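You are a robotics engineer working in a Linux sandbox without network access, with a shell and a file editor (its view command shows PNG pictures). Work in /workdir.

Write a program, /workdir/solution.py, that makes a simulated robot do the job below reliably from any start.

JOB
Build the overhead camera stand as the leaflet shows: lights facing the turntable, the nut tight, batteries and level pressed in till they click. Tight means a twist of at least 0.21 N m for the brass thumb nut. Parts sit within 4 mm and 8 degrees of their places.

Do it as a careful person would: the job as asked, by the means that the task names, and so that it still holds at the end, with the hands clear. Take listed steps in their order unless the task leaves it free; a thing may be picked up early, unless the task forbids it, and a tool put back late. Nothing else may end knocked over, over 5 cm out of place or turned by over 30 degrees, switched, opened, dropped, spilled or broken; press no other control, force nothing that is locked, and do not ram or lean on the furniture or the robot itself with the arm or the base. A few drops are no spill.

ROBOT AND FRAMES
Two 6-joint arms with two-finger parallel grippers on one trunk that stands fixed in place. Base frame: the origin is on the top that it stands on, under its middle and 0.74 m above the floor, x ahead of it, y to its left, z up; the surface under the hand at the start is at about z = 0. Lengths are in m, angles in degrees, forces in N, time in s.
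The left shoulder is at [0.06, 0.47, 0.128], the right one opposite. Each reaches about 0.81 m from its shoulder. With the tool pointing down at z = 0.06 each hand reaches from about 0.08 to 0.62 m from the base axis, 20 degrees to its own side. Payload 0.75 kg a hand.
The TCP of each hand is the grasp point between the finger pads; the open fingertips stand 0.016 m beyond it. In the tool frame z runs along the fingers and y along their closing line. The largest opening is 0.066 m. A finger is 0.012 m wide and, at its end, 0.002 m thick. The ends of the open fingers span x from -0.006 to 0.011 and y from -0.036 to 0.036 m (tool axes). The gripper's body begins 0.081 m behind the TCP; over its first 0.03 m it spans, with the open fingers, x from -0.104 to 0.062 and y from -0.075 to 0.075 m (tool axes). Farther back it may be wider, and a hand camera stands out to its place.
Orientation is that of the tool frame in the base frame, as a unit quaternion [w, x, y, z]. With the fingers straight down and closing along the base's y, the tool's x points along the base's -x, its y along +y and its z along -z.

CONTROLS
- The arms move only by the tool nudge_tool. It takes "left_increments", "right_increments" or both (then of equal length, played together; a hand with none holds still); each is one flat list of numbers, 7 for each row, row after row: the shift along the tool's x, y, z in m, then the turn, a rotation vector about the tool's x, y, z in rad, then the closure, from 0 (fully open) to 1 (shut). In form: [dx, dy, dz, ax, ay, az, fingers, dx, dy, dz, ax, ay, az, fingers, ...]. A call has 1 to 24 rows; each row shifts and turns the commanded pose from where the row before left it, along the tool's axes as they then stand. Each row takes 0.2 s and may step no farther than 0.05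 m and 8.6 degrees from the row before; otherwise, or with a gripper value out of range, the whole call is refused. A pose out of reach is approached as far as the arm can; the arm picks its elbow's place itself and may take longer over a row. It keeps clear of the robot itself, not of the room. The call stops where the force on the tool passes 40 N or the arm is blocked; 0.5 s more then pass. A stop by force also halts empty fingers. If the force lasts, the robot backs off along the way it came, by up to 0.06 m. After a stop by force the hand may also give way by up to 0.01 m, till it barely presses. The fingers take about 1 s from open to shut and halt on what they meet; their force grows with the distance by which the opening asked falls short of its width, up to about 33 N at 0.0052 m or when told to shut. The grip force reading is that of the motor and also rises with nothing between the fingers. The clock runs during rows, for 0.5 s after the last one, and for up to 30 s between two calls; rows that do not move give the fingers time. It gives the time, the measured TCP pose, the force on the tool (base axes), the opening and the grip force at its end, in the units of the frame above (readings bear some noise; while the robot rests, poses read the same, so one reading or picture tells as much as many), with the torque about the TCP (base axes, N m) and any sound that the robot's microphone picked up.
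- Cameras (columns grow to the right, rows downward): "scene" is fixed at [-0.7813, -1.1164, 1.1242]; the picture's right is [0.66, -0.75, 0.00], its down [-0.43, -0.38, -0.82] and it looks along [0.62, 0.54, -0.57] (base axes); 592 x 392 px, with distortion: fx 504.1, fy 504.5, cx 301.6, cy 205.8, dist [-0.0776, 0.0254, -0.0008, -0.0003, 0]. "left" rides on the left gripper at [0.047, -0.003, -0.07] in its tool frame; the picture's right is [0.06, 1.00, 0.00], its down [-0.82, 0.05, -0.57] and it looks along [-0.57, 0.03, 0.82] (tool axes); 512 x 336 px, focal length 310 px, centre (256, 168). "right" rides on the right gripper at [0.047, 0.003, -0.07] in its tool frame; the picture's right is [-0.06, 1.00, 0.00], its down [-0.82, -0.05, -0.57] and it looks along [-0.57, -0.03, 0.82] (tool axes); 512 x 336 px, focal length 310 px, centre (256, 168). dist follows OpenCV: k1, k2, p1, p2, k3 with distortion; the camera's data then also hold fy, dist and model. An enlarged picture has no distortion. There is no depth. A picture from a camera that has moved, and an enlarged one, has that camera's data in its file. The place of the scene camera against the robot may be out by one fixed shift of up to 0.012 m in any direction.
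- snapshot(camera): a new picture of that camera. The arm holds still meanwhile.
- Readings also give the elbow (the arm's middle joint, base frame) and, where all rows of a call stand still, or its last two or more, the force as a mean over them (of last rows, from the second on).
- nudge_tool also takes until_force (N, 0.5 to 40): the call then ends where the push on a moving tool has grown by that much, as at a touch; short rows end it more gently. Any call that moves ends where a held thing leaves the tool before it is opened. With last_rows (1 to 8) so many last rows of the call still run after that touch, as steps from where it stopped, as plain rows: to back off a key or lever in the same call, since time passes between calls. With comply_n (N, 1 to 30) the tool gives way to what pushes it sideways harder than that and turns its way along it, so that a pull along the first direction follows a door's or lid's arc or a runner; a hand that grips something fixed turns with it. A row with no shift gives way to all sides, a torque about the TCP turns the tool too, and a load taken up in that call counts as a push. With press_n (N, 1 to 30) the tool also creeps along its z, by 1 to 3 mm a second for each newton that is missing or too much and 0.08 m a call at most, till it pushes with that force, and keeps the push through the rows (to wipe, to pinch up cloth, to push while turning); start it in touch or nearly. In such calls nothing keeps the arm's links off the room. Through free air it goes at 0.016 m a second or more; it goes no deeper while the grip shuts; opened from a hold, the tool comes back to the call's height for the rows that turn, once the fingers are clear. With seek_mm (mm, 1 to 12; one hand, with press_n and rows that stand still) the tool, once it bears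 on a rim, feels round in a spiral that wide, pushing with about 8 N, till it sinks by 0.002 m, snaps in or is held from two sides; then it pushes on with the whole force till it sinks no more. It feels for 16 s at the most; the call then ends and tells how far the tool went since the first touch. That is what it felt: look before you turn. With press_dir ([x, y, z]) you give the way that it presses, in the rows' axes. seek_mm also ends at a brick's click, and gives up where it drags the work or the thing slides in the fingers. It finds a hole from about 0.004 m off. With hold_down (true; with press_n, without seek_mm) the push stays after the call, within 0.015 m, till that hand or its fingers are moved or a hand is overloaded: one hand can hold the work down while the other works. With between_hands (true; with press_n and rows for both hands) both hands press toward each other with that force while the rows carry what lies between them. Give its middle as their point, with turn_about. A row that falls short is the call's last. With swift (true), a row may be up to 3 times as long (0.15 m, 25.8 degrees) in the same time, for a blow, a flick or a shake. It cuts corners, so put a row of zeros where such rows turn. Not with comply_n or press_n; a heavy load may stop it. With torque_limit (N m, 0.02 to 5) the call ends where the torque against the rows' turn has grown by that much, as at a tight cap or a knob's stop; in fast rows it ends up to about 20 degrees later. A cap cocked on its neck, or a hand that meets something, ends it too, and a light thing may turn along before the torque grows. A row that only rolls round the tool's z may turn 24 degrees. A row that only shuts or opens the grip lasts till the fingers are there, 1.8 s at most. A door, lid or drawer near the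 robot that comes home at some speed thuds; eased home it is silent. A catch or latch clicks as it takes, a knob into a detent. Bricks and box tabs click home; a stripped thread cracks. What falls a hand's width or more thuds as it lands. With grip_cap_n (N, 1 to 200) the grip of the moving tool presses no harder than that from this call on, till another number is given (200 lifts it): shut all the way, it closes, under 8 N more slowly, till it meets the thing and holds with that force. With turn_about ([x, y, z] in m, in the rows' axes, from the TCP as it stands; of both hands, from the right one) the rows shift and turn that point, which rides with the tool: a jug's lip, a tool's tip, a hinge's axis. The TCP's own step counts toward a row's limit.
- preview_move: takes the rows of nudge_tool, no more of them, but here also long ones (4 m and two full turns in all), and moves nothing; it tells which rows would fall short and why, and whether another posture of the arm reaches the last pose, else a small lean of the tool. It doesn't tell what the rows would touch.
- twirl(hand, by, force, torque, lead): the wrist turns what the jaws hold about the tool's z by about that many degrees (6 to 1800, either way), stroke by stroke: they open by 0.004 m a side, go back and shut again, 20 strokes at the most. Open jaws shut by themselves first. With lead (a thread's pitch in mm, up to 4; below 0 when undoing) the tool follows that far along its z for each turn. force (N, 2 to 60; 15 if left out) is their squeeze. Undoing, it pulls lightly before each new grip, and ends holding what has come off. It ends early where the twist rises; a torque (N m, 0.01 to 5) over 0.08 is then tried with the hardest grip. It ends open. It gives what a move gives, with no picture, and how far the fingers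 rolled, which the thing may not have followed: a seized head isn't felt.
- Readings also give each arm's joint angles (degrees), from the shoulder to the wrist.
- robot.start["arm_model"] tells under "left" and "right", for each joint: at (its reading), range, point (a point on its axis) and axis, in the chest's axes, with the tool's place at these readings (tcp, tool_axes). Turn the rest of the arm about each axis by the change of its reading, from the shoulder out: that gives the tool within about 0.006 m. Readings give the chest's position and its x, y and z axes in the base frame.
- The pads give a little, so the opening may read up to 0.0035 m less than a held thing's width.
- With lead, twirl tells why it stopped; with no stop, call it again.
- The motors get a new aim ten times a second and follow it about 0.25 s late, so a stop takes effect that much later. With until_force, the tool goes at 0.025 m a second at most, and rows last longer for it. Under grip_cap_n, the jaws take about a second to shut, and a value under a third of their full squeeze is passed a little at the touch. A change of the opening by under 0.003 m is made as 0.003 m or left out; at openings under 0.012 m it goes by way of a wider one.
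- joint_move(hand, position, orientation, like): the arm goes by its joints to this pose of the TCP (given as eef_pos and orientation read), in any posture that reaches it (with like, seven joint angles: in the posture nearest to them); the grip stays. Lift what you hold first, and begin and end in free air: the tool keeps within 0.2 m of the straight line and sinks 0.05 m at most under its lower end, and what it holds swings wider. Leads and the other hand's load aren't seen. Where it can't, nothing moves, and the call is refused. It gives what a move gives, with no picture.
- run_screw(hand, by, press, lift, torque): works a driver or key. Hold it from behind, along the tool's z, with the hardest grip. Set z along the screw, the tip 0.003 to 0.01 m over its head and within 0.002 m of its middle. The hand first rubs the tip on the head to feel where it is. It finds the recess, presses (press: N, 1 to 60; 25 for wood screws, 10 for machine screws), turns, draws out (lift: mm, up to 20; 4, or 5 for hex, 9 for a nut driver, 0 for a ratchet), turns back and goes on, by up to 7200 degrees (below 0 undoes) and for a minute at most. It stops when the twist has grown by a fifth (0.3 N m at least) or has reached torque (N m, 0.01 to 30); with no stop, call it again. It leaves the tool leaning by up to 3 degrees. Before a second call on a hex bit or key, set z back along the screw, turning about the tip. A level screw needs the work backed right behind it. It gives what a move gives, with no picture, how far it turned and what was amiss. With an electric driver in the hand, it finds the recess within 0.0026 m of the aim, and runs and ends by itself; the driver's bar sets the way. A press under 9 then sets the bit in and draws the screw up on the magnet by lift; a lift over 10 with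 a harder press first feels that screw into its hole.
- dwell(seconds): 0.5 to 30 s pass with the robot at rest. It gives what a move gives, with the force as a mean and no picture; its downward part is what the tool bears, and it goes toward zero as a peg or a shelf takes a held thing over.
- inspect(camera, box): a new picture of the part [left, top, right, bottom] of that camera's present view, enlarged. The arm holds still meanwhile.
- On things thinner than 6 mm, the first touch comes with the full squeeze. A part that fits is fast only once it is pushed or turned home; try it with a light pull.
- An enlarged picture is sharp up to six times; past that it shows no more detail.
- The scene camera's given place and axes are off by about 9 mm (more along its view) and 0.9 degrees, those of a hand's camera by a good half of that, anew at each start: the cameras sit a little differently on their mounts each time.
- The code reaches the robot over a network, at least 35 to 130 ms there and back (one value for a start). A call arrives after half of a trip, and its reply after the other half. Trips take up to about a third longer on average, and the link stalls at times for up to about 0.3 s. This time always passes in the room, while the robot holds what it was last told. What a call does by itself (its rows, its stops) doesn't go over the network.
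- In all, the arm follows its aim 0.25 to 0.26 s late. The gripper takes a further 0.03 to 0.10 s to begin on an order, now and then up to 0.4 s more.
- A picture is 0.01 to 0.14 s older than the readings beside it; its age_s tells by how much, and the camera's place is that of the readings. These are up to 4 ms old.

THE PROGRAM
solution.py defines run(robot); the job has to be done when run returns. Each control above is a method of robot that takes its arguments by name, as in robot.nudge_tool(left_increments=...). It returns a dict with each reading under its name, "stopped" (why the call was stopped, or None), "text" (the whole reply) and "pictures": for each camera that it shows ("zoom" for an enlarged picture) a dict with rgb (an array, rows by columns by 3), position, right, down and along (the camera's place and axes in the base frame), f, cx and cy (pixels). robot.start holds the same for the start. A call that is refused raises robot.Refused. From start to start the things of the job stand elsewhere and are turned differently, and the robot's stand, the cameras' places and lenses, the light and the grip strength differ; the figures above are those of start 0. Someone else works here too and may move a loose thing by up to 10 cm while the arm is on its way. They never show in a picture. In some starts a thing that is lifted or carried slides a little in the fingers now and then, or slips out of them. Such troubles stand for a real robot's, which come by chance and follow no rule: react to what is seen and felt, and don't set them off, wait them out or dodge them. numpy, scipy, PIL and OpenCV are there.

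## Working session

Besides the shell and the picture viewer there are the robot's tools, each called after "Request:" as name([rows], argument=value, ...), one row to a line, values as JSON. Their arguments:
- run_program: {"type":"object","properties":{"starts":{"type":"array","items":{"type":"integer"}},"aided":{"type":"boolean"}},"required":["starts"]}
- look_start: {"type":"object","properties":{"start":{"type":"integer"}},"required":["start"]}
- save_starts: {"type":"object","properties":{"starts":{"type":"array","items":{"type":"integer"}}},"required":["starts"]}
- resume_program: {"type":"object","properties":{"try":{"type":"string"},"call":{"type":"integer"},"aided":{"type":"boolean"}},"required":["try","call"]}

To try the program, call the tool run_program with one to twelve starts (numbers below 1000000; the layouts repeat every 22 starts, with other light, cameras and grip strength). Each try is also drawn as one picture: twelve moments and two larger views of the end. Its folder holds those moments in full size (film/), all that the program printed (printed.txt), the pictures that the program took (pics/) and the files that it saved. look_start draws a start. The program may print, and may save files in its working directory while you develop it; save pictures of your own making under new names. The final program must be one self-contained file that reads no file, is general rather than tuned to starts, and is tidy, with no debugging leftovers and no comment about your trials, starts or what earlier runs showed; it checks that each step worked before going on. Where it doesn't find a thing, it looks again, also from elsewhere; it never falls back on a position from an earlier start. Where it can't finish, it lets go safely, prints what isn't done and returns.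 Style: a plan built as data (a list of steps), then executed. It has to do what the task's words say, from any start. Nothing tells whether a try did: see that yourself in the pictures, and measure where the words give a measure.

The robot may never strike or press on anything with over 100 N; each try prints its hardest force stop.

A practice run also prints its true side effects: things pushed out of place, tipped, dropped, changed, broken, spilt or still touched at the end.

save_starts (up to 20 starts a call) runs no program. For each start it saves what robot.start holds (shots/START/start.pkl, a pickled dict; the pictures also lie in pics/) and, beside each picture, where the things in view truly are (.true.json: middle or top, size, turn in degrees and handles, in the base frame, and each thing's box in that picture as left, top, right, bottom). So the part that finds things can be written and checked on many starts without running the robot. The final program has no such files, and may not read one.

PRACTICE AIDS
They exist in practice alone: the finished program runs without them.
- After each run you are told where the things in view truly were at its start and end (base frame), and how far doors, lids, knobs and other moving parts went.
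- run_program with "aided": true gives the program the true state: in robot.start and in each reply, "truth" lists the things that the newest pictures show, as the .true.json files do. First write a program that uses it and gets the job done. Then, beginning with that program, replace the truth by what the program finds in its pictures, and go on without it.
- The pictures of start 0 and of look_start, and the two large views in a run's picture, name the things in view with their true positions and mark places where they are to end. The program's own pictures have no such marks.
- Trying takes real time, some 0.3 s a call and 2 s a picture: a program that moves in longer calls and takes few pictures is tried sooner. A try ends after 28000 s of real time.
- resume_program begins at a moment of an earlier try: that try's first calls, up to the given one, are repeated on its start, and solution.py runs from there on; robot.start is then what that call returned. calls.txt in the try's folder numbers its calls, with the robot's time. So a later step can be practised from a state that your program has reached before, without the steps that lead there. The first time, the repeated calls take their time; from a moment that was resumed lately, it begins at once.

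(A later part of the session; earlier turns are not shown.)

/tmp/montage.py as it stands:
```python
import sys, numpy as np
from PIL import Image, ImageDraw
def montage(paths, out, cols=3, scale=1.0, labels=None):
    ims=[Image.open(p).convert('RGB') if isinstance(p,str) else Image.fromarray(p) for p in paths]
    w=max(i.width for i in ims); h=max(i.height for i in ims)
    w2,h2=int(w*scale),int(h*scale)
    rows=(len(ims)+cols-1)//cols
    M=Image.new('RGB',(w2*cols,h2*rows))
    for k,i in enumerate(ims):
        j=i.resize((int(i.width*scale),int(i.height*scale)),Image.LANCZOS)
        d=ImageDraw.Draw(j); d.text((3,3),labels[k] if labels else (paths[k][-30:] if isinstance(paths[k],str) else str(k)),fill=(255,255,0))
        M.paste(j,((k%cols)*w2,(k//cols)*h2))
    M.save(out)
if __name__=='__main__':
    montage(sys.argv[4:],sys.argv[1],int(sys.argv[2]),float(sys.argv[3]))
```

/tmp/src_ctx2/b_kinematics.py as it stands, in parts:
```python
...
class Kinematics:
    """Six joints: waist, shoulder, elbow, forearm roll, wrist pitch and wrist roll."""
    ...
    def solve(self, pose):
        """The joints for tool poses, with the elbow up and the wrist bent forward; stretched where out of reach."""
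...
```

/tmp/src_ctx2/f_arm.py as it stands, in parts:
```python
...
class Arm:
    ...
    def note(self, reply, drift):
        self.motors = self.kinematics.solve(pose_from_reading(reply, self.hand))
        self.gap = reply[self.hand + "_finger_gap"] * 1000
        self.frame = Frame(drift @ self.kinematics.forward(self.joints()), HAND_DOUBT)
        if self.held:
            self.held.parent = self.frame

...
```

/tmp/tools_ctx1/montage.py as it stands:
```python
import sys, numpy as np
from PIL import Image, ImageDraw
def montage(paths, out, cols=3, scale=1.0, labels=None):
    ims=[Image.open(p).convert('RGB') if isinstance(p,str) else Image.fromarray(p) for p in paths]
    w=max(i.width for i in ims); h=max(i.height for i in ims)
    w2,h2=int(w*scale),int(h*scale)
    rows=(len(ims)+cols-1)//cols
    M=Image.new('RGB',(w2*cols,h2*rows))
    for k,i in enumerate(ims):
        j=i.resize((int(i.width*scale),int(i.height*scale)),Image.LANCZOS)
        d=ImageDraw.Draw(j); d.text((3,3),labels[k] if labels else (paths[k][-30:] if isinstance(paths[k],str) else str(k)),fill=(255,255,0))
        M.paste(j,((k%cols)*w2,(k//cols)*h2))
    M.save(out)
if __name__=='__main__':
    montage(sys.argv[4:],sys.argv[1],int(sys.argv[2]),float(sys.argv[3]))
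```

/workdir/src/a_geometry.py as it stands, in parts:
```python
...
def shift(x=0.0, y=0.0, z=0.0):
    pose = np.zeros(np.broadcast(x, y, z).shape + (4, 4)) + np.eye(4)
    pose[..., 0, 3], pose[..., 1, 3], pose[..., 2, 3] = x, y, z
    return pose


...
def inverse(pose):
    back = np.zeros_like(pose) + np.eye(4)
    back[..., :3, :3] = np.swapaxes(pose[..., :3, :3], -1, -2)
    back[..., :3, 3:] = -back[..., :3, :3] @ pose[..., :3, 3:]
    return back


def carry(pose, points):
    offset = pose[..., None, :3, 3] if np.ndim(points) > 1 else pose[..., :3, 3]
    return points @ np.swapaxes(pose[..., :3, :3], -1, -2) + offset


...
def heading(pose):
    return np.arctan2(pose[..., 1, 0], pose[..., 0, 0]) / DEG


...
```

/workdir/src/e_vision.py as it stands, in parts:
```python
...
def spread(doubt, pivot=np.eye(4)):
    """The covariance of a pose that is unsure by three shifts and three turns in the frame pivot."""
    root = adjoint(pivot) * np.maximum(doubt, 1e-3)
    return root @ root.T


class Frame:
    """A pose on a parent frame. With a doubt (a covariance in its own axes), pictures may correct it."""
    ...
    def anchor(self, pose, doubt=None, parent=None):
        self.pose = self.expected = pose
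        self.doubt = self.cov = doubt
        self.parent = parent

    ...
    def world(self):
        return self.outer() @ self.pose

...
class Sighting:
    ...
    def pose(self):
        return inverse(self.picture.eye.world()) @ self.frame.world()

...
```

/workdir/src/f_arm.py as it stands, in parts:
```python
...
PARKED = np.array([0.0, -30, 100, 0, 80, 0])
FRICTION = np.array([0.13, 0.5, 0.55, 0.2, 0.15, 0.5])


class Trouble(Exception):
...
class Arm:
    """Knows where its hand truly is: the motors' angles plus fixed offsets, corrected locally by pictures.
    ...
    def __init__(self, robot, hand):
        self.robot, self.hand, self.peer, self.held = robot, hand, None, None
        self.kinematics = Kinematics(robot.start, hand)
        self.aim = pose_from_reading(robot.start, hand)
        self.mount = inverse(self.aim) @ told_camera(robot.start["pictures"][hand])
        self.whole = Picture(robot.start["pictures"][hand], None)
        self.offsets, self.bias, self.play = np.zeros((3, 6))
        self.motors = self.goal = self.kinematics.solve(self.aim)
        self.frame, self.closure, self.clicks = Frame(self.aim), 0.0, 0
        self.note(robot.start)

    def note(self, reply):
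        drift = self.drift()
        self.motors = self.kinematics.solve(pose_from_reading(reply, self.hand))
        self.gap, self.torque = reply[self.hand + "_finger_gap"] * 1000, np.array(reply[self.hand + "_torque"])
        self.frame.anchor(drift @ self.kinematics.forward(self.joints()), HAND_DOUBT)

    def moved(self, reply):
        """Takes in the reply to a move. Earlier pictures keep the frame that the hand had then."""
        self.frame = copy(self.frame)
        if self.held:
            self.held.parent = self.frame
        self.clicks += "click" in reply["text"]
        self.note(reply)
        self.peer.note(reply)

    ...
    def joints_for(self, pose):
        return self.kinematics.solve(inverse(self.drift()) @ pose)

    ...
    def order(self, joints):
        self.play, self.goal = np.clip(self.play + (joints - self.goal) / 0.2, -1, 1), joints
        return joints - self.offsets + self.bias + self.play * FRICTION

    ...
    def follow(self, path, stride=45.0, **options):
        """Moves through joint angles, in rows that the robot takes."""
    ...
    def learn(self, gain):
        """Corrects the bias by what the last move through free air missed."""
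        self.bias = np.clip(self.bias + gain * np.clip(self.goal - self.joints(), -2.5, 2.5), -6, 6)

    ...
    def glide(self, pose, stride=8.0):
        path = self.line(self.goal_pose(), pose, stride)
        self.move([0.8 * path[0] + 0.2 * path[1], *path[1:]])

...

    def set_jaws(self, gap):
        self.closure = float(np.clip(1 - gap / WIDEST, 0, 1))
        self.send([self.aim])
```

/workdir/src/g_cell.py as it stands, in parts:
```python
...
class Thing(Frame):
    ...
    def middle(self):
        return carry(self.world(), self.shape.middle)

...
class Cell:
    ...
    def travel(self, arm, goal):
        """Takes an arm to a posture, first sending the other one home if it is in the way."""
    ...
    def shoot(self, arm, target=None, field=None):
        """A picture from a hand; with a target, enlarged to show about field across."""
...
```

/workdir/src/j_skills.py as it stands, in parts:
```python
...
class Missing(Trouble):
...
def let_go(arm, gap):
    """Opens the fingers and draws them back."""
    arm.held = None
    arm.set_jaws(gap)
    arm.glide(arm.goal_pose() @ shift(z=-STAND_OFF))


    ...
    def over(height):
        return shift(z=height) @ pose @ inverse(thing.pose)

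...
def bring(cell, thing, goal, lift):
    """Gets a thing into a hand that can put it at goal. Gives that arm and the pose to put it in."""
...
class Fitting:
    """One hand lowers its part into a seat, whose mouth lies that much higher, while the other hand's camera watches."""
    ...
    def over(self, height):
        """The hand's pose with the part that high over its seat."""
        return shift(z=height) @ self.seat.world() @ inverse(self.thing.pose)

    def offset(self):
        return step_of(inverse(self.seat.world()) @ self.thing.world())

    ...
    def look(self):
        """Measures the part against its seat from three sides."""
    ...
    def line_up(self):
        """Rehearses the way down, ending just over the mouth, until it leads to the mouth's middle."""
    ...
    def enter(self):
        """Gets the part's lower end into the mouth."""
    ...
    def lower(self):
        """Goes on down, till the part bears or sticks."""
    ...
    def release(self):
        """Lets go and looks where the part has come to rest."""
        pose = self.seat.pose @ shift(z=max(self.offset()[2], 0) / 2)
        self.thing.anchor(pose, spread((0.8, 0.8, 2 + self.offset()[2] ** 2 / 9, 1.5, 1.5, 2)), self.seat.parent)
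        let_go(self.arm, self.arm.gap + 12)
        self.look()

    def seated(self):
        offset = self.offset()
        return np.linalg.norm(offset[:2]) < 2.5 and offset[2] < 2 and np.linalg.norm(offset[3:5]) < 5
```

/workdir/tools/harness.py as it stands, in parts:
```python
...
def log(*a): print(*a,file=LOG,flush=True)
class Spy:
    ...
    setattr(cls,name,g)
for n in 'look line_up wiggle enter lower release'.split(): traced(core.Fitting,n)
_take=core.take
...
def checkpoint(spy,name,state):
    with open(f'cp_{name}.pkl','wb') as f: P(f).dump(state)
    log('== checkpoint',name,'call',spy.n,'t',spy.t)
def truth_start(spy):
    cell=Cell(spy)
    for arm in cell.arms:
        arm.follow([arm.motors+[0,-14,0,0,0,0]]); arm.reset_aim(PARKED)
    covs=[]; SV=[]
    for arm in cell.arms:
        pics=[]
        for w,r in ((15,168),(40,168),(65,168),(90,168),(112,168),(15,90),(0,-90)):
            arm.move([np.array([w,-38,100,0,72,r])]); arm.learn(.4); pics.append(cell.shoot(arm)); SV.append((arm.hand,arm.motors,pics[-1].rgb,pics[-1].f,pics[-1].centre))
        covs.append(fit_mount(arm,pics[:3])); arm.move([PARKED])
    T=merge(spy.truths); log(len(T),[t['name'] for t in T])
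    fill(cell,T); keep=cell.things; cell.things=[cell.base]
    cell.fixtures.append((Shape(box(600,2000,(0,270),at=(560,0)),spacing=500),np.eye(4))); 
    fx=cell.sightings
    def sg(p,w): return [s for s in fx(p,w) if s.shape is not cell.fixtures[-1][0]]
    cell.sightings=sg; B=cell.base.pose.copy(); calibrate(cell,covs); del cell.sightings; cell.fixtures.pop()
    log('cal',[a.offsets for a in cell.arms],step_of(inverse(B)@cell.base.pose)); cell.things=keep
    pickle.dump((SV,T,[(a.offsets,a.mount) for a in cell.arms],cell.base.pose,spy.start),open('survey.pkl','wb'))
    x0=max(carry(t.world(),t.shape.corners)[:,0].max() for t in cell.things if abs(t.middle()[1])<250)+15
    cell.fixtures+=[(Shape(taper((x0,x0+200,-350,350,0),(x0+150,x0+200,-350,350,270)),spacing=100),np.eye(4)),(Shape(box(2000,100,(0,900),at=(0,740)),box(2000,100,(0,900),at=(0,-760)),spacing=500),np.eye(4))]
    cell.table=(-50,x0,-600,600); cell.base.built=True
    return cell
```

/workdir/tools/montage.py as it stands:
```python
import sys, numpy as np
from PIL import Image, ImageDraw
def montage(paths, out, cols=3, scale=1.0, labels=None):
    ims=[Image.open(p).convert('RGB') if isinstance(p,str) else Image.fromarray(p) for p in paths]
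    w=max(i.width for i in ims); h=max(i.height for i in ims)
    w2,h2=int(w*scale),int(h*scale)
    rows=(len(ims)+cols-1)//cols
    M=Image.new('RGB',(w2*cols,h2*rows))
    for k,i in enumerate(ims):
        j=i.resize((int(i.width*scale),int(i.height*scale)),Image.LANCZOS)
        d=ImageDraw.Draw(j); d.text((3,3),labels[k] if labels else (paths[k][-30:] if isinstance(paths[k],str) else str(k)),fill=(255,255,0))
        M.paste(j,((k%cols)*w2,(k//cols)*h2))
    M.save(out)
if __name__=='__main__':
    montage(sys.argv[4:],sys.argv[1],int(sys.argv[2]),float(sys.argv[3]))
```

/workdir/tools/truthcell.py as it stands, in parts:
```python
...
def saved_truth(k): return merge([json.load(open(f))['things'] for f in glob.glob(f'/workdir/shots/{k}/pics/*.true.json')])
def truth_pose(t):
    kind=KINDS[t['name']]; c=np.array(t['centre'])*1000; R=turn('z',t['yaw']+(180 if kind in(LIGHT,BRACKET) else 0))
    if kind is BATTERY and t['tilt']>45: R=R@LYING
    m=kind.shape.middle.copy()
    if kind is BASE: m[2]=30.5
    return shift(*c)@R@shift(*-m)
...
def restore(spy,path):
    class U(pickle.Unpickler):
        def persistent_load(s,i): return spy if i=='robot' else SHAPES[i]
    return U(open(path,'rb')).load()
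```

```bash
cd /workdir
python3 - <<'E'
import re
p='src/f_arm.py'; s=open(p).read()
s=s.replace("""FRICTION = np.array([0.13, 0.5, 0.55, 0.2, 0.15, 0.5])
""","""FRICTION = np.array([0.13, 0.5, 0.55, 0.2, 0.15, 0.5])
STIFFNESS = np.array([2500, 4700, 4200, 1200, 1500, 500])  # N mm for each degree
""")
s=s.replace("self.offsets, self.bias, self.play = np.zeros((3, 6))","self.offsets, self.bias, self.play, self.strain = np.zeros((4, 6))")
s=s.replace("return joints - self.offsets + self.bias + self.play * FRICTION","return joints - self.offsets + self.bias + self.play * FRICTION + self.strain")
s=s.replace("""    def set_jaws(self, gap):""","""    def lean_on(self, tip, force):
        \"\"\"From now on, orders lead the goal by as much as makes the hand's point tip push with that force.\"\"\"
        chain = self.kinematics.chain(self.goal)
        levers = [np.cross(frame[:3, axis], carry(chain[-1], tip) - frame[:3, 3])
                  for frame, axis in zip(chain, (2, 1, 1, 2, 1, 2))]
        self.strain = self.kinematics.sense * (np.array(levers) @ force) / STIFFNESS

    def set_jaws(self, gap):""")
open(p,'w').write(s)
E
cat > solution.py <<'E'
import sys; sys.path.insert(0,'/workdir/tools')
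from harness import *
import traceback
def extra(r): return '|'.join(l for l in r['text'].split('\n') if not any(l.startswith(p) for p in('left_','right_','chest')))[:500]
def run(robot):
    spy=Spy(robot,260); cell,done,f=restore(spy,'/workdir/runs/014_start3/cp_battery_low.pkl')
    for a in cell.arms: a.strain=np.zeros(6)
    arm=f.arm; tip=f.thing.pose[:3,3]
    try:
        def show(tag): log(tag,f.offset(),spy.last[arm.hand+'_wrist_force'],spy.last[arm.hand+'_torque'],extra(spy.last))
        arm.glide(f.over(22)); show('up'); arm.learn(.6); arm.glide(f.over(16),3); show('down'); f.look()
        for h in (14,12,10): arm.glide(f.over(h),3); show(h)
        h=f.offset()[2]; arm.glide(f.over(h))
        for force in (6,12,18,24,29,33):
            n=arm.clicks; arm.lean_on(tip,-force*UP); s=arm.follow([arm.goal]*4); show(('push',force,s))
            if arm.clicks>n or s: break
        f.look()
        arm.lean_on(tip,0*UP); arm.follow([arm.goal]*3); show('off')
        f.look()
        f.release()
    except Exception: log(traceback.format_exc())
E
```

```text
(no output)
```

Request:
resume_program(try="014_start3", call=260, aided=true)

```text
start 3: the program ran to its end; ended at 620 s after 31 calls; force stops 0; side effects: none; picture: runs/016_start3/film.png
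truly, at the start (base frame, m): stand base middle [0.258, -0.057, 0.031], turned 19.0 degrees; turntable middle [0.179, -0.339, 0.014], turned -14.0 degrees; camera column middle [0.278, 0.339, 0.1], turned -95.0 degrees; camera arm middle [0.338, 0.17, 0.009], turned -86.0 degrees; small camera middle [0.311, -0.509, 0.025], turned 61.0 degrees; light post middle [0.223, 0.344, 0.046], turned -95.0 degrees; panel light middle [0.354, 0.427, 0.025], turned -85.0 degrees; daylight diffuser middle [0.308, -0.404, 0.038], turned -92.0 degrees; light post middle [0.332, 0.334, 0.046], turned -95.0 degrees; panel light middle [0.573, 0.234, 0.025], turned 0.0 degrees; daylight diffuser middle [0.352, -0.406, 0.038], turned -92.0 degrees; white bounce card middle [0.396, -0.407, 0.049], turned -92.0 degrees; black bounce card middle [0.439, -0.409, 0.049], turned -92.0 degrees; brass thumb nut middle [0.349, -0.288, 0.008], turned 166.0 degrees; bubble level middle [0.533, -0.307, 0.008], turned 126.0 degrees; light battery middle [0.473, 0.142, 0.007], turned -178.0 degrees
truly, at the end (base frame, m): stand base middle [0.258, -0.057, 0.031], turned 19.0 degrees; turntable middle [0.179, -0.339, 0.014], turned -14.0 degrees; camera column middle [0.278, 0.339, 0.1], turned -95.0 degrees; camera arm middle [0.338, 0.17, 0.009], turned -86.0 degrees; small camera middle [0.311, -0.509, 0.025], turned 61.0 degrees; panel light middle [0.354, 0.427, 0.025], turned -85.0 degrees; daylight diffuser middle [0.158, -0.12, 0.115], turned 109.0 degrees; light post middle [0.333, 0.334, 0.046], turned -95.0 degrees; panel light middle [0.139, -0.127, 0.1], turned 109.0 degrees; daylight diffuser middle [0.351, -0.406, 0.038], turned -93.0 degrees; white bounce card middle [0.395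, -0.408, 0.049], turned -93.0 degrees; black bounce card middle [0.439, -0.41, 0.049], turned -93.0 degrees; brass thumb nut middle [0.349, -0.288, 0.008], turned 166.0 degrees; bubble level middle [0.533, -0.307, 0.008], turned 126.0 degrees; light battery middle [0.473, 0.142, 0.007], turned -178.0 degrees; light battery middle [0.12, -0.133, 0.121], turned -71.0 degrees
```

```bash
cd /workdir; cut -c1-330 runs/016_start3/log.txt
```

```text
up [ 2.05  0.17 22.6   0.05  0.17  0.5 ] [-0.6, 0.3, -4.4] [0.08, -0.02, -0.06] t: 578.0|right joints allow a turn about the tool's z of: [280.0, -60.0]
down [ 0.53  0.85 15.92  0.03 -0.1   0.17] [-0.3, 2.8, 1.8] [-0.07, 0.02, 0.05] t: 579.5|right joints allow a turn about the tool's z of: [280.0, -60.0]
   see 1 3.1s diffuser 0.29/682 d[0.4, 0.9, -0.3, -1.7, -0.6, 0.4] base 0.89/1098 d[0.3, 0.2, -0.0, -0.0, -0.0, 0.0] battery 0.90/687 d[-0.4, 0.1, -1.7, -0.2, 0.1, -0.1] post 0.88/99 d[0.1, -0.4, 0.3, -0.2, -0.8, 0.9] light 0.78/2535 d[0.4, 0.8, 0.2, 1.9, -1.8, -0.2] eyes [[-0.8, -0.5, 0.4, -0.1, 0.2, 0.2], [0.8, 1.3, -1.5, 0.2,
   look call 266 off [ 0.4  0.4 14.9  2.6 -1.7 -0.5] F [-0.7, 2.6, 1.4] gap 28.9
14 [-0.93 -0.23 14.2   0.15 -0.05 -0.23] [0.3, -0.2, 2.0] [0.12, 0.08, 0.08] t: 587.5|right joints allow a turn about the tool's z of: [280.0, -60.0]
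12 [ 0.03 -0.62 14.05 -0.09 -0.11 -0.11] [-0.2, 0.7, 6.7] [-0.17, 0.04, 0.03] t: 588.5|right joints allow a turn about the tool's z of: [280.0, -70.0]
10 [ 1.26 -0.29 13.46 -0.24 -0.43 -0.08] [-1.0, 0.9, 9.1] [-0.07, -0.02, 0.0] t: 589.5|right joints allow a turn about the tool's z of: [280.0, -70.0]
('push', 6, None) [ 0.14  0.3  14.68 -0.08 -0.11 -0.11] [-0.5, -2.6, 1.1] [0.03, -0.04, -0.01] t: 592.0|right joints allow a turn about the tool's z of: [280.0, -60.0]
('push', 12, None) [ 0.63  1.12 13.9   0.14 -0.15 -0.11] [-0.3, 0.6, 4.5] [0.08, -0.03, 0.04] t: 593.4|right joints allow a turn about the tool's z of: [280.0, -60.0]
('push', 18, None) [ 0.49  1.37 13.48  0.27 -0.05 -0.  ] [-0.8, -0.7, 9.5] [0.07, -0.24, -0.08] t: 594.9|right joints allow a turn about the tool's z of: [280.0, -60.0]
('push', 24, None) [-0.37  1.99 12.91  0.33  0.29 -0.04] [-0.9, -0.3, 14.8] [0.26, -0.32, 0.07] t: 596.3|right joints allow a turn about the tool's z of: [280.0, -60.0]
('push', 29, None) [-0.12  3.34 11.93  0.68  0.21 -0.17] [-3.1, -0.6, 18.8] [0.14, -0.3, 0.0] t: 597.8|right joints allow a turn about the tool's z of: [280.0, -60.0]
('push', 33, None) [ 0.29  5.08 11.08  0.69  0.37  0.17] [-2.5, -0.3, 22.3] [0.07, -0.28, 0.06] t: 599.2|right joints allow a turn about the tool's z of: [280.0, -60.0]
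   see 2 3.0s diffuser 0.28/655 d[-0.2, -0.3, 0.2, -0.0, -0.7, 0.4] base 0.88/1121 d[-0.1, -0.1, 0.0, 0.0, 0.0, -0.0] battery 0.70/919 d[-0.4, -2.6, 2.0, -3.2, 0.6, -0.4] post 0.84/121 d[-0.2, 0.5, -0.3, -0.2, -0.1, -0.8] light 0.42/2482 d[-0.5, -0.5, -0.3, -1.2, 2.1, -0.0] eyes [[1.1, 1.0, 0.0, 0.1, -0.4, 0.3], [1.7, 0.6, -1.6,
   look call 280 off [-1.1  2.7 12.4 -3.3  2.7  0.8] F [-2.8, -1.5, 22.1] gap 28.9
off [-0.19 -0.06 14.13 -3.75  2.33  0.91] [-1.7, 0.1, -1.2] [-0.09, 0.04, -0.12] t: 607.3|right joints allow a turn about the tool's z of: [280.0, -60.0]
   see 3 3.0s diffuser 0.37/614 d[-0.1, -0.2, -1.1, -0.6, 0.2, -1.0] base 0.92/1143 d[0.1, 0.1, -0.0, -0.0, 0.0, -0.0] battery 0.84/772 d[0.1, -0.7, -0.4, -1.0, -0.4, 0.0] post 0.91/121 d[0.8, 0.1, 0.4, -0.5, 0.5, 0.7] light 0.75/2557 d[-0.1, 0.8, 0.4, 3.5, -0.2, 0.7] eyes [[-0.5, 0.2, -0.3, -0.0, 0.2, -0.1], [1.3, 1.3, -1.6, 0.
   look call 285 off [-0.1  0.2 14.7 -2.1  1.2 -0.5] F [-1.0, 0.5, -3.0] gap 28.9
   see 4 2.7s diffuser 0.22/726 d[-0.1, 0.1, 1.1, 0.2, -0.8, 0.6] base 0.86/977 d[-0.6, 0.4, 0.0, -0.0, -0.0, 0.0] battery 0.82/951 d[-0.0, -0.2, 7.7, -3.0, 1.3, -0.4] light 0.80/2172 d[0.2, -0.4, -0.7, -0.5, 0.1, -0.8] eyes [[-0.9, -0.6, 0.0, -0.4, -0.0, -0.4], [-0.7, -0.9, -2.2, -0.4, 0.5, -0.3], [-1.9, -0.1, 0.0, 0.2, 0.4, 0.
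   look call 291 off [-0.  -0.2 15.1 -3.   1.3 -0.4] F [0.5, 0.4, -2.7] gap 41.0
   release call 291 off [-0.  -0.2 15.1 -3.   1.3 -0.4] F [0.5, 0.4, -2.7] gap 41.0
```

```bash
cd /workdir; ls runs/016_start3 runs/016_start3/pics; python3 tools/montage.py pics/m1.png 1 1 runs/016_start3/see002.jpg
```

```text
runs/016_start3:
calls.txt
film
film.png
log.txt
pics
printed.txt
see001.jpg
see001.pkl
see002.jpg
see002.pkl
see003.jpg
see003.pkl
see004.jpg
see004.pkl
solution.py

runs/016_start3/pics:
304_zoom.json
304_zoom.png
307_zoom.json
307_zoom.png
308_right.json
308_right.png
319_zoom.json
319_zoom.png
321_zoom.json
321_zoom.png
322_right.json
322_right.png
324_zoom.json
324_zoom.png
326_zoom.json
326_zoom.png
327_right.json
327_right.png
331_zoom.json
331_zoom.png
333_zoom.json
333_zoom.png
334_right.json
334_right.png
```

View /workdir/runs/016_start3/see002.jpg

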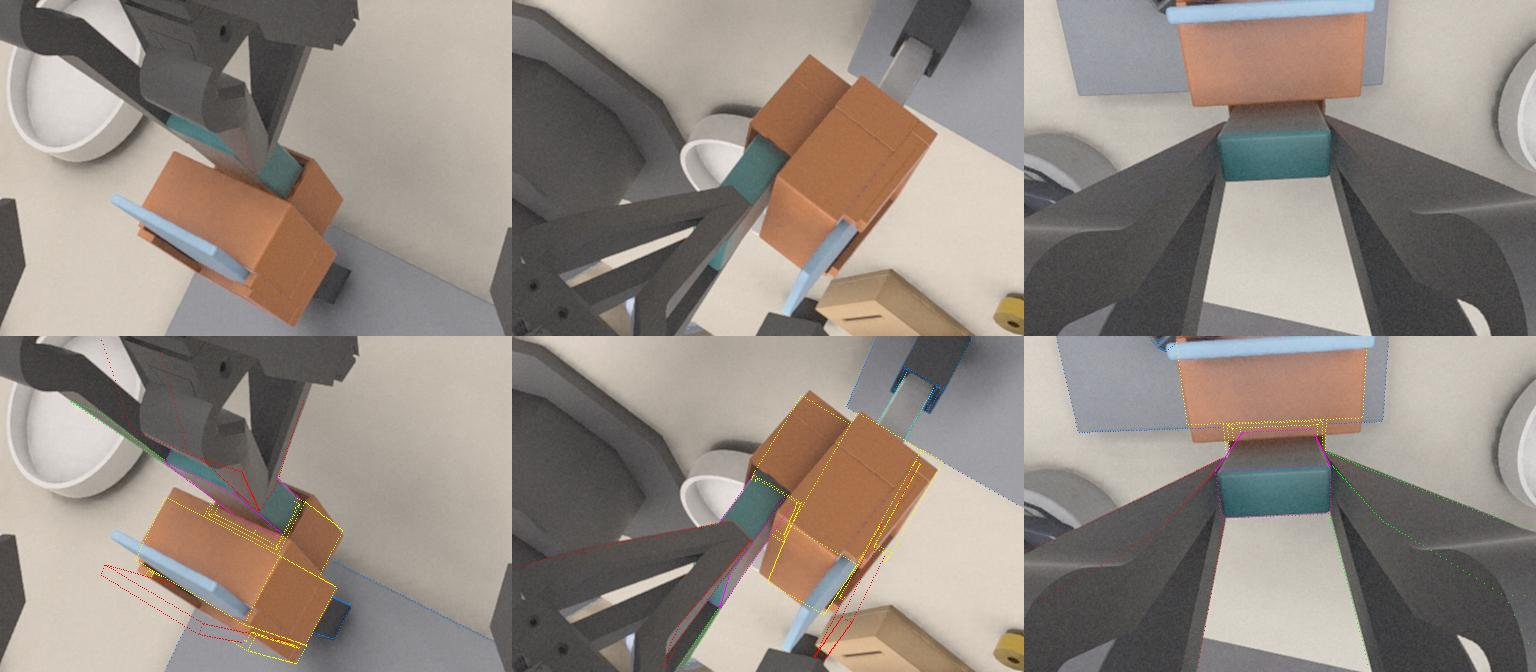

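```bash
cd /workdir; export OMP_NUM_THREADS=1; python3 - <<'E'
import sys; sys.path.insert(0,'/workdir/tools')
from truthcell import *
cell,done,f=restore(None,'/workdir/runs/014_start3/cp_battery_low.pkl')
print([a.clicks for a in cell.arms])
E
grep -rh "   !" runs/01[2-6]*/log.txt | cut -c1-250 | sort | uniq | head -30; cat runs/016_start3/printed.txt | head; head -5 runs/016_start3/calls.txt; cat runs/016_start3/pics/322_right.json | head -c 600
```

```text
[0, 0]
   ! 153 nudge_tool stopped in row 6 (left hand): the held thing left the tool; the commanded pose is now the measured one left joints allow a turn about the tool's z of: [110.0, -230.0]|stopped in row 6 (left hand): the held thing left the tool; the
   ! 264 nudge_tool stopped in row 8 (left hand): the held thing left the tool; the commanded pose is now the measured one left joints allow a turn about the tool's z of: [330.0, -10.0]|stopped in row 8 (left hand): the held thing left the tool; the 
   ! 9 nudge_tool stopped in row 3 (left hand): the arm was blocked (upper arm on something outside); the commanded pose is now the measured one left joints allow a turn about the tool's z of: [340.0, 0.0]|the left upper arm leant on something, up to
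1 1.2 s nudge_tool
2 3.0 s joint_move
3 4.5 s nudge_tool
4 6.5 s joint_move
5 11.3 s nudge_tool
{"position": [0.1463, -0.1302, 0.2245], "right": [0.3009, -0.9506, 0.0756], "down": [-0.913, -0.2642, 0.3107], "along": [-0.2753, -0.1625, -0.9475], "f": 310.3, "cx": 256.0, "cy": 168.0, "age_s": 0.021}
```

View /workdir/runs/016_start3/film.png

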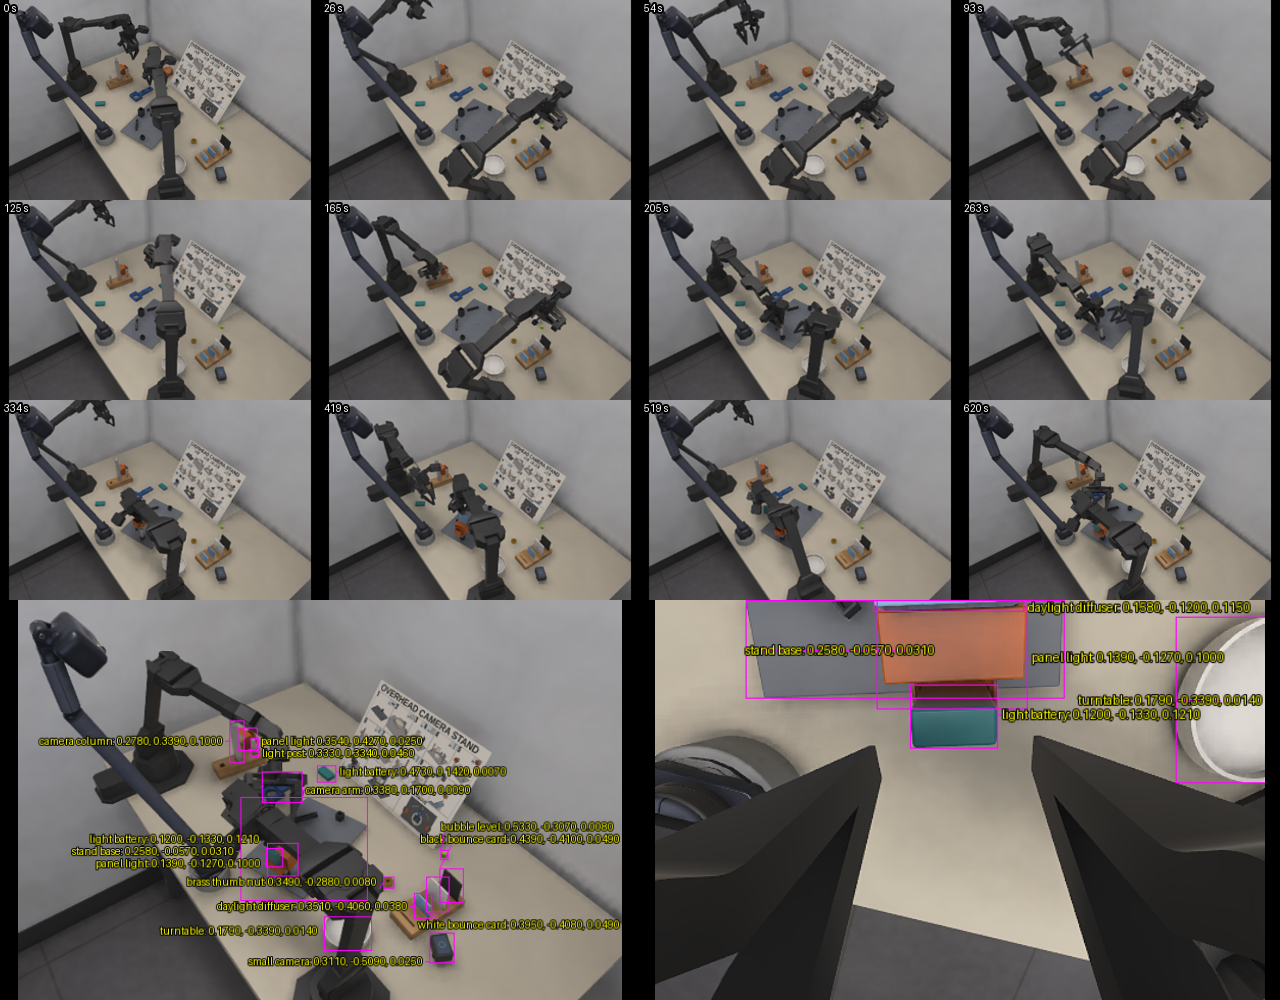

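```bash
cd /workdir; cat > solution.py <<'E'
import sys; sys.path.insert(0,'/workdir/tools')
from harness import *
import traceback
def extra(r): return '|'.join(l for l in r['text'].split('\n') if not any(l.startswith(p) for p in('left_','right_','right j','chest')))[:500]
def run(robot):
    spy=Spy(robot,260); cell,done,f=restore(spy,'/workdir/runs/014_start3/cp_battery_low.pkl')
    for a in cell.arms: a.strain=np.zeros(6)
    arm=f.arm; tip=f.thing.pose[:3,3]
    try:
        def show(tag): log(tag,f.offset(),spy.last[arm.hand+'_wrist_force'],spy.last[arm.hand+'_torque'],extra(spy.last))
        arm.glide(f.over(22)); show('up'); arm.learn(.6); arm.glide(f.over(16),3); show('down')
        for h in (14,12): arm.glide(f.over(h),3); show(h)
        log(list(spy.last)); log(spy.last['text'])
        for force in (10,20,26,32,36,40,44,48):
            n=arm.clicks; arm.lean_on(tip,-force*UP); s=arm.follow([arm.goal]*5); show(('push',force,s))
            if arm.clicks>n or s: break
        log(list(spy.last)); log(spy.last['text'])
        cell.shoot(arm.peer,f.thing.middle(),200)
        arm.lean_on(tip,0*UP); arm.follow([arm.goal]*3); show('off')
        cell.shoot(arm.peer,f.thing.middle(),200)
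        let_go(arm,arm.gap+12); cell.shoot(arm)
    except Exception: log(traceback.format_exc())
E
```

```text
(no output)
```

Request:
resume_program(try="014_start3", call=260, aided=true)

```text
start 3: the program ran to its end; ended at 600 s after 18 calls; force stops 0; side effects: none; picture: runs/017_start3/film.png
truly, at the start (base frame, m): stand base middle [0.258, -0.057, 0.031], turned 19.0 degrees; turntable middle [0.179, -0.339, 0.014], turned -14.0 degrees; camera column middle [0.278, 0.339, 0.1], turned -95.0 degrees; camera arm middle [0.338, 0.17, 0.009], turned -86.0 degrees; small camera middle [0.311, -0.509, 0.025], turned 61.0 degrees; light post middle [0.223, 0.344, 0.046], turned -95.0 degrees; panel light middle [0.354, 0.427, 0.025], turned -85.0 degrees; daylight diffuser middle [0.308, -0.404, 0.038], turned -92.0 degrees; light post middle [0.332, 0.334, 0.046], turned -95.0 degrees; panel light middle [0.573, 0.234, 0.025], turned 0.0 degrees; daylight diffuser middle [0.352, -0.406, 0.038], turned -92.0 degrees; white bounce card middle [0.396, -0.407, 0.049], turned -92.0 degrees; black bounce card middle [0.439, -0.409, 0.049], turned -92.0 degrees; brass thumb nut middle [0.349, -0.288, 0.008], turned 166.0 degrees; bubble level middle [0.533, -0.307, 0.008], turned 126.0 degrees; light battery middle [0.473, 0.142, 0.007], turned -178.0 degrees
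truly, at the end (base frame, m): stand base middle [0.258, -0.057, 0.031], turned 19.0 degrees; turntable middle [0.179, -0.339, 0.014], turned -14.0 degrees; camera column middle [0.278, 0.339, 0.1], turned -95.0 degrees; camera arm middle [0.338, 0.17, 0.009], turned -86.0 degrees; small camera middle [0.311, -0.509, 0.025], turned 61.0 degrees; light post middle [0.148, -0.124, 0.051], turned 109.0 degrees; panel light middle [0.354, 0.427, 0.025], turned -85.0 degrees; daylight diffuser middle [0.157, -0.12, 0.115], turned 109.0 degrees; light post middle [0.333, 0.334, 0.046], turned -95.0 degrees; panel light middle [0.139, -0.126, 0.1], turned 109.0 degrees; daylight diffuser middle [0.351, -0.406, 0.038], turned -93.0 degrees; white bounce card middle [0.395, -0.408, 0.049], turned -93.0 degrees; black bounce card middle [0.439, -0.41, 0.049], turned -93.0 degrees; brass thumb nut middle [0.349, -0.288, 0.008], turned 166.0 degrees; bubble level middle [0.533, -0.307, 0.008], turned 126.0 degrees; light battery middle [0.473, 0.142, 0.007], turned -178.0 degrees
```

```bash
cd /workdir; cut -c1-330 runs/017_start3/log.txt | grep -v "^left_\|^chest"
```

```text
up [ 2.05  0.17 22.6   0.05  0.17  0.5 ] [-0.6, 0.3, -4.4] [0.08, -0.02, -0.06] t: 578.0
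down [ 0.62  0.81 16.12  0.03 -0.09  0.29] [-0.2, 2.4, 1.6] [-0.08, 0.02, 0.05] t: 579.5
14 [ 0.29  0.42 15.42 -0.06 -0.1   0.04] [0.2, 1.4, 2.0] [-0.05, 0.03, 0.07] t: 580.5
12 [ 1.   -0.39 14.91 -0.34 -0.42 -0.03] [-0.5, 0.5, 7.4] [-0.06, -0.01, 0.03] t: 581.5
['stopped', 'text', 't', 'left_eef_pos', 'left_orientation', 'left_wrist_force', 'left_torque', 'left_finger_gap', 'left_gripper_force', 'left_joint angles', 'left_elbow', 'right_eef_pos', 'right_orientation', 'right_wrist_force', 'right_torque', 'right_finger_gap', 'right_gripper_force', 'right_joint angles', 'right_elbow', "ri
t: 581.5
right_eef_pos: [0.1321, -0.1418, 0.1484]
right_orientation: [0.002, 0.976, 0.175, 0.134]
right_wrist_force: [-0.5, 0.5, 7.4]
right_torque: [-0.06, -0.01, 0.03]
right_finger_gap: 0.0289
right_gripper_force: 28.1
right_joint angles: [86.5, -4.8, 0.0, 112.4, -16.1, 69.6, -108.7]
right_elbow: [0.062, -0.436, 0.4319]
right joints allow a turn about the tool's z of: [280.0, -60.0]
('push', 10, None) [ 0.93 -0.29 14.48 -0.33 -0.3  -0.03] [-1.8, -0.1, 16.7] [0.07, -0.19, 0.03] t: 583.2
('push', 20, None) [ 0.84  2.62 12.77  0.07 -0.16 -0.19] [-2.0, -1.3, 21.3] [0.18, -0.27, 0.05] t: 584.8
('push', 26, None) [-0.21  5.89  8.78  0.62  0.34 -0.16] [-3.7, -0.7, 23.5] [0.24, -0.22, 0.05] t: 586.5
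   ! 268 nudge_tool None right joints allow a turn about the tool's z of: [280.0, -60.0]|heard: snap
('push', 32, None) [-2.22  8.88  1.85  1.33  1.04 -0.19] [-3.4, 2.5, 22.7] [0.23, -0.16, 0.09] t: 588.1|heard: snap
('push', 36, None) [-2.61 10.91  0.59  1.68  1.1  -0.2 ] [-3.6, 0.9, 24.7] [0.26, -0.1, 0.04] t: 589.8
('push', 40, None) [-3.07 12.75 -0.6   1.86  1.44 -0.03] [-4.8, 0.0, 27.2] [0.34, -0.09, 0.06] t: 591.4
('push', 44, None) [-3.04 13.8  -1.72  2.09  1.41 -0.03] [-5.9, 1.5, 30.4] [0.28, -0.02, 0.0] t: 593.1
('push', 48, None) [-3.32 14.21 -3.36  2.11  1.5  -0.16] [-5.2, 1.1, 31.7] [0.35, 0.0, 0.12] t: 594.7
['stopped', 'text', 't', 'left_eef_pos', 'left_orientation', 'left_wrist_force', 'left_mean force', 'left_torque', 'left_finger_gap', 'left_gripper_force', 'left_joint angles', 'left_elbow', 'right_eef_pos', 'right_orientation', 'right_wrist_force', 'right_mean force', 'right_torque', 'right_finger_gap', 'right_gripper_force', '
t: 594.7
right_eef_pos: [0.1213, -0.1484, 0.1309]
right_orientation: [0.022, 0.977, 0.177, 0.116]
right_wrist_force: [-5.2, 1.1, 31.7]
right_mean force: [-4.26, 1.72, 30.0]
right_torque: [0.35, 0.0, 0.12]
right_finger_gap: 0.0293
right_gripper_force: 27.5
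right_joint angles: [87.5, -3.4, 0.0, 114.0, -14.5, 69.5, -108.1]
right_elbow: [0.0621, -0.428, 0.4308]
right joints allow a turn about the tool's z of: [280.0, -60.0]
off [-1.86  8.73  0.83  1.35  1.15 -0.2 ] [-2.6, -2.2, -3.5] [0.02, 0.31, -0.01] t: 596.1
```

```bash
cd /workdir; ls runs/017_start3/pics; python3 tools/montage.py pics/m1.png 3 1 runs/017_start3/pics/*.png
```

```text
315_zoom.json
315_zoom.png
317_zoom.json
317_zoom.png
320_right.json
320_right.png
```

View /workdir/pics/m1.png

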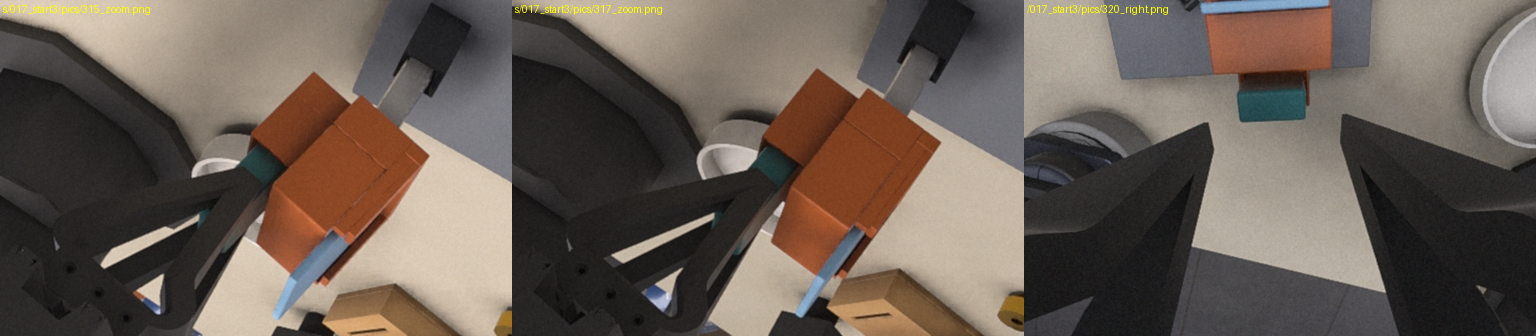

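```bash
cd /workdir; export OMP_NUM_THREADS=1
python3 - <<'E'
p='src/f_arm.py'; s=open(p).read()
s=s.replace("""        self.gap, self.torque = reply[self.hand + "_finger_gap"] * 1000, np.array(reply[self.hand + "_torque"])
""","""        self.gap = reply[self.hand + "_finger_gap"] * 1000
        self.force, self.torque = np.array(reply[self.hand + "_wrist_force"]), np.array(reply[self.hand + "_torque"])
""")
s=s.replace("""self.clicks += "click" in reply["text"]""","""self.clicks += any(sound in reply.get("heard", "") for sound in ("snap", "click"))""".replace('reply.get("heard", "")','reply["text"].partition("heard:")[2]'))
s=s.replace("""    def set_jaws(self, gap):""","""    def press(self, tip):
        \"\"\"Pushes the hand's point tip straight down, harder and harder, till something clicks. Tells whether it did.\"\"\"
        start, clicks, aside = self.frame.pose, self.clicks, np.zeros(3)
        for force in range(10, 64, 4):
            clicked = self.clicks > clicks
            self.lean_on(tip, aside - force * UP)
            stopped = self.follow([self.joints_for(start)] * 3)
            gone = carry(self.frame.pose, tip) - carry(start, tip)
            aside[:2] = np.clip(aside[:2] - 0.5 * gone[:2], -6, 6)
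            if clicked or stopped or self.force[2] > HARDEST_PUSH or np.linalg.norm(gone[:2]) > 12:
                break
        self.strain = np.zeros(6)
        self.follow([self.joints_for(shift(z=gone[2] + 1.5) @ start)] * 2)
        return self.clicks > clicks

    def set_jaws(self, gap):""")
s=s.replace("""STIFFNESS = np.array""","""HARDEST_PUSH = 33.0
STIFFNESS = np.array""")
open(p,'w').write(s)
p='tools/harness.py'; s=open(p).read()
s=s.replace("""((15,168),(40,168),(65,168),(90,168),(112,168),(15,90),(0,-90))""","""((3,168),(30,168),(57,168),(84,168),(110,168),(15,90),(3,0))""").replace("[w,-38,100,0,72,r]","[w,-15,75,0,85,r]")
s=s.replace("""for n in 'look line_up""","""_press=core.Arm.press
def press(self,tip):
    f=self.follow; s=self.frame.pose
    def follow(*a,**k):
        r=f(*a,**k); log('      push',(carry(self.frame.pose,tip)-carry(s,tip)).round(1),self.force,'gap %.1f'%self.gap); return r
    self.follow=follow
    try: r=_press(self,tip)
    finally: del self.follow
    log('   pressed',r); return r
core.Arm.press=press
for n in 'look line_up""")
open(p,'w').write(s)
E
cat > /tmp/p1.py <<'E'
import sys; sys.path.insert(0,'/workdir/tools')
from truthcell import *
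for k in range(20):
    st=pickle.load(open(f'shots/{k}/start.pkl','rb')); T=saved_truth(k); B=truth_pose([t for t in T if t['name']=='stand base'][0])
    c=carry(B,np.array([0,77.5,0])); r=[np.hypot(c[0]-60,c[1]-y) for y in(470,-470)]
    print(k,'base',B[:2,3].round(0),round(heading(B)),'col',c[:2].round(0),'r',np.round(r),len(T))
kin=Kinematics(st,'left')
for q in([0,-30,100,0,80,0],[0,-15,75,0,85,168],[110,-15,75,0,85,168]):
    ch=kin.chain(np.array(q,float)); print(q,[c[:3,3].round(0) for c in ch[2:]],ch[-1][:3,2])
E
python3 /tmp/p1.py
cat > solution.py <<'E'
import sys; sys.path.insert(0,'/workdir/tools')
from harness import *
import traceback
def run(robot):
    spy=Spy(robot); cell=truth_start(spy); done={'base':cell.base}
    checkpoint(spy,'cal',(cell,done))
    try:
      for step in [PLAN[i] for i in (11,12,14,15,13)]:
        log('##',step.title,spy.t)
        goal=done[step.on].world()@step.seat
        th=min([t for t in cell.things if t.kind is step.kind and not t.built],key=lambda t:np.linalg.norm(t.middle()-goal[:3,3]))
        arm,pose=core.bring(cell,th,goal,step.mouth+30)
        seat=Frame(inverse(done[step.on].world())@pose,parent=done[step.on])
        f=Fitting(cell,arm,seat,step.mouth)
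        cell.travel(arm,arm.kinematics.solve(f.over(step.mouth+30)))
        checkpoint(spy,step.title+'_near',(cell,done,f))
        if step.finish=='tighten':
            f.line_up(); checkpoint(spy,'nut_over',(cell,done,f)); break
        f.enter(); f.lower()
        if step.finish=='click': arm.press(PAD)
        f.release(); log('  SEATED',f.seated())
        th.anchor(step.seat,spread(SEATED),done[step.on]); th.built=True; done[step.title]=th
        checkpoint(spy,step.title.replace(' ','_'),(cell,done))
    except Exception: log(traceback.format_exc())
E
```

```text
0 base [309. -63.] -88 col [386. -60.] r [623. 524.] 16
1 base [ 249. -118.] -158 col [ 278. -190.] r [695. 355.] 16
2 base [272. -15.] -92 col [349. -18.] r [567. 537.] 16
3 base [258. -57.] 19 col [233.  16.] r [486. 516.] 16
4 base [318. 180.] -90 col [396. 180.] r [443. 731.] 16
5 base [333.  38.] 87 col [256.  42.] r [471. 548.] 16
6 base [312. -19.] -90 col [390. -19.] r [590. 559.] 16
7 base [339.  47.] -77 col [415.  64.] r [539. 641.] 16
8 base [301.  82.] -90 col [378.  82.] r [502. 637.] 16
9 base [303. -25.] -84 col [380. -17.] r [583. 555.] 16
10 base [351. -29.] -94 col [428. -34.] r [625. 570.] 16
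11 base [267.  30.] -90 col [344.  30.] r [524. 575.] 16
12 base [308. -18.] -93 col [385. -22.] r [590. 554.] 16
13 base [386. -95.] -88 col [463. -92.] r [692. 553.] 16
14 base [302. -10.] -93 col [379. -14.] r [580. 557.] 16
15 base [267. 122.] 4 col [262. 199.] r [338. 699.] 16
16 base [281. 116.] -94 col [358. 111.] r [467. 653.] 16
17 base [317.  80.] -90 col [394.  80.] r [514. 644.] 16
18 base [ 303. -113.] -86 col [ 380. -108.] r [660. 484.] 16
19 base [ 321. -117.] 91 col [ 244. -118.] r [616. 397.] 16
[0, -30, 100, 0, 80, 0] [array([-38., 470., 418.]), array([244., 470., 521.]), array([244., 470., 521.]), array([244., 470., 521.]), array([344., 470., 347.])] [ 0.5   0.   -0.87]
[0, -15, 75, 0, 85, 168] [array([ 40., 470., 433.]), array([300., 470., 583.]), array([300., 470., 583.]), array([300., 470., 583.]), array([415., 470., 420.])] [ 0.57  0.   -0.82]
[110, -15, 75, 0, 85, 168] [array([ 67., 489., 433.]), array([-22., 244., 583.]), array([-22., 244., 583.]), array([-22., 244., 583.]), array([-61., 137., 420.])] [-0.2  -0.54 -0.82]
```

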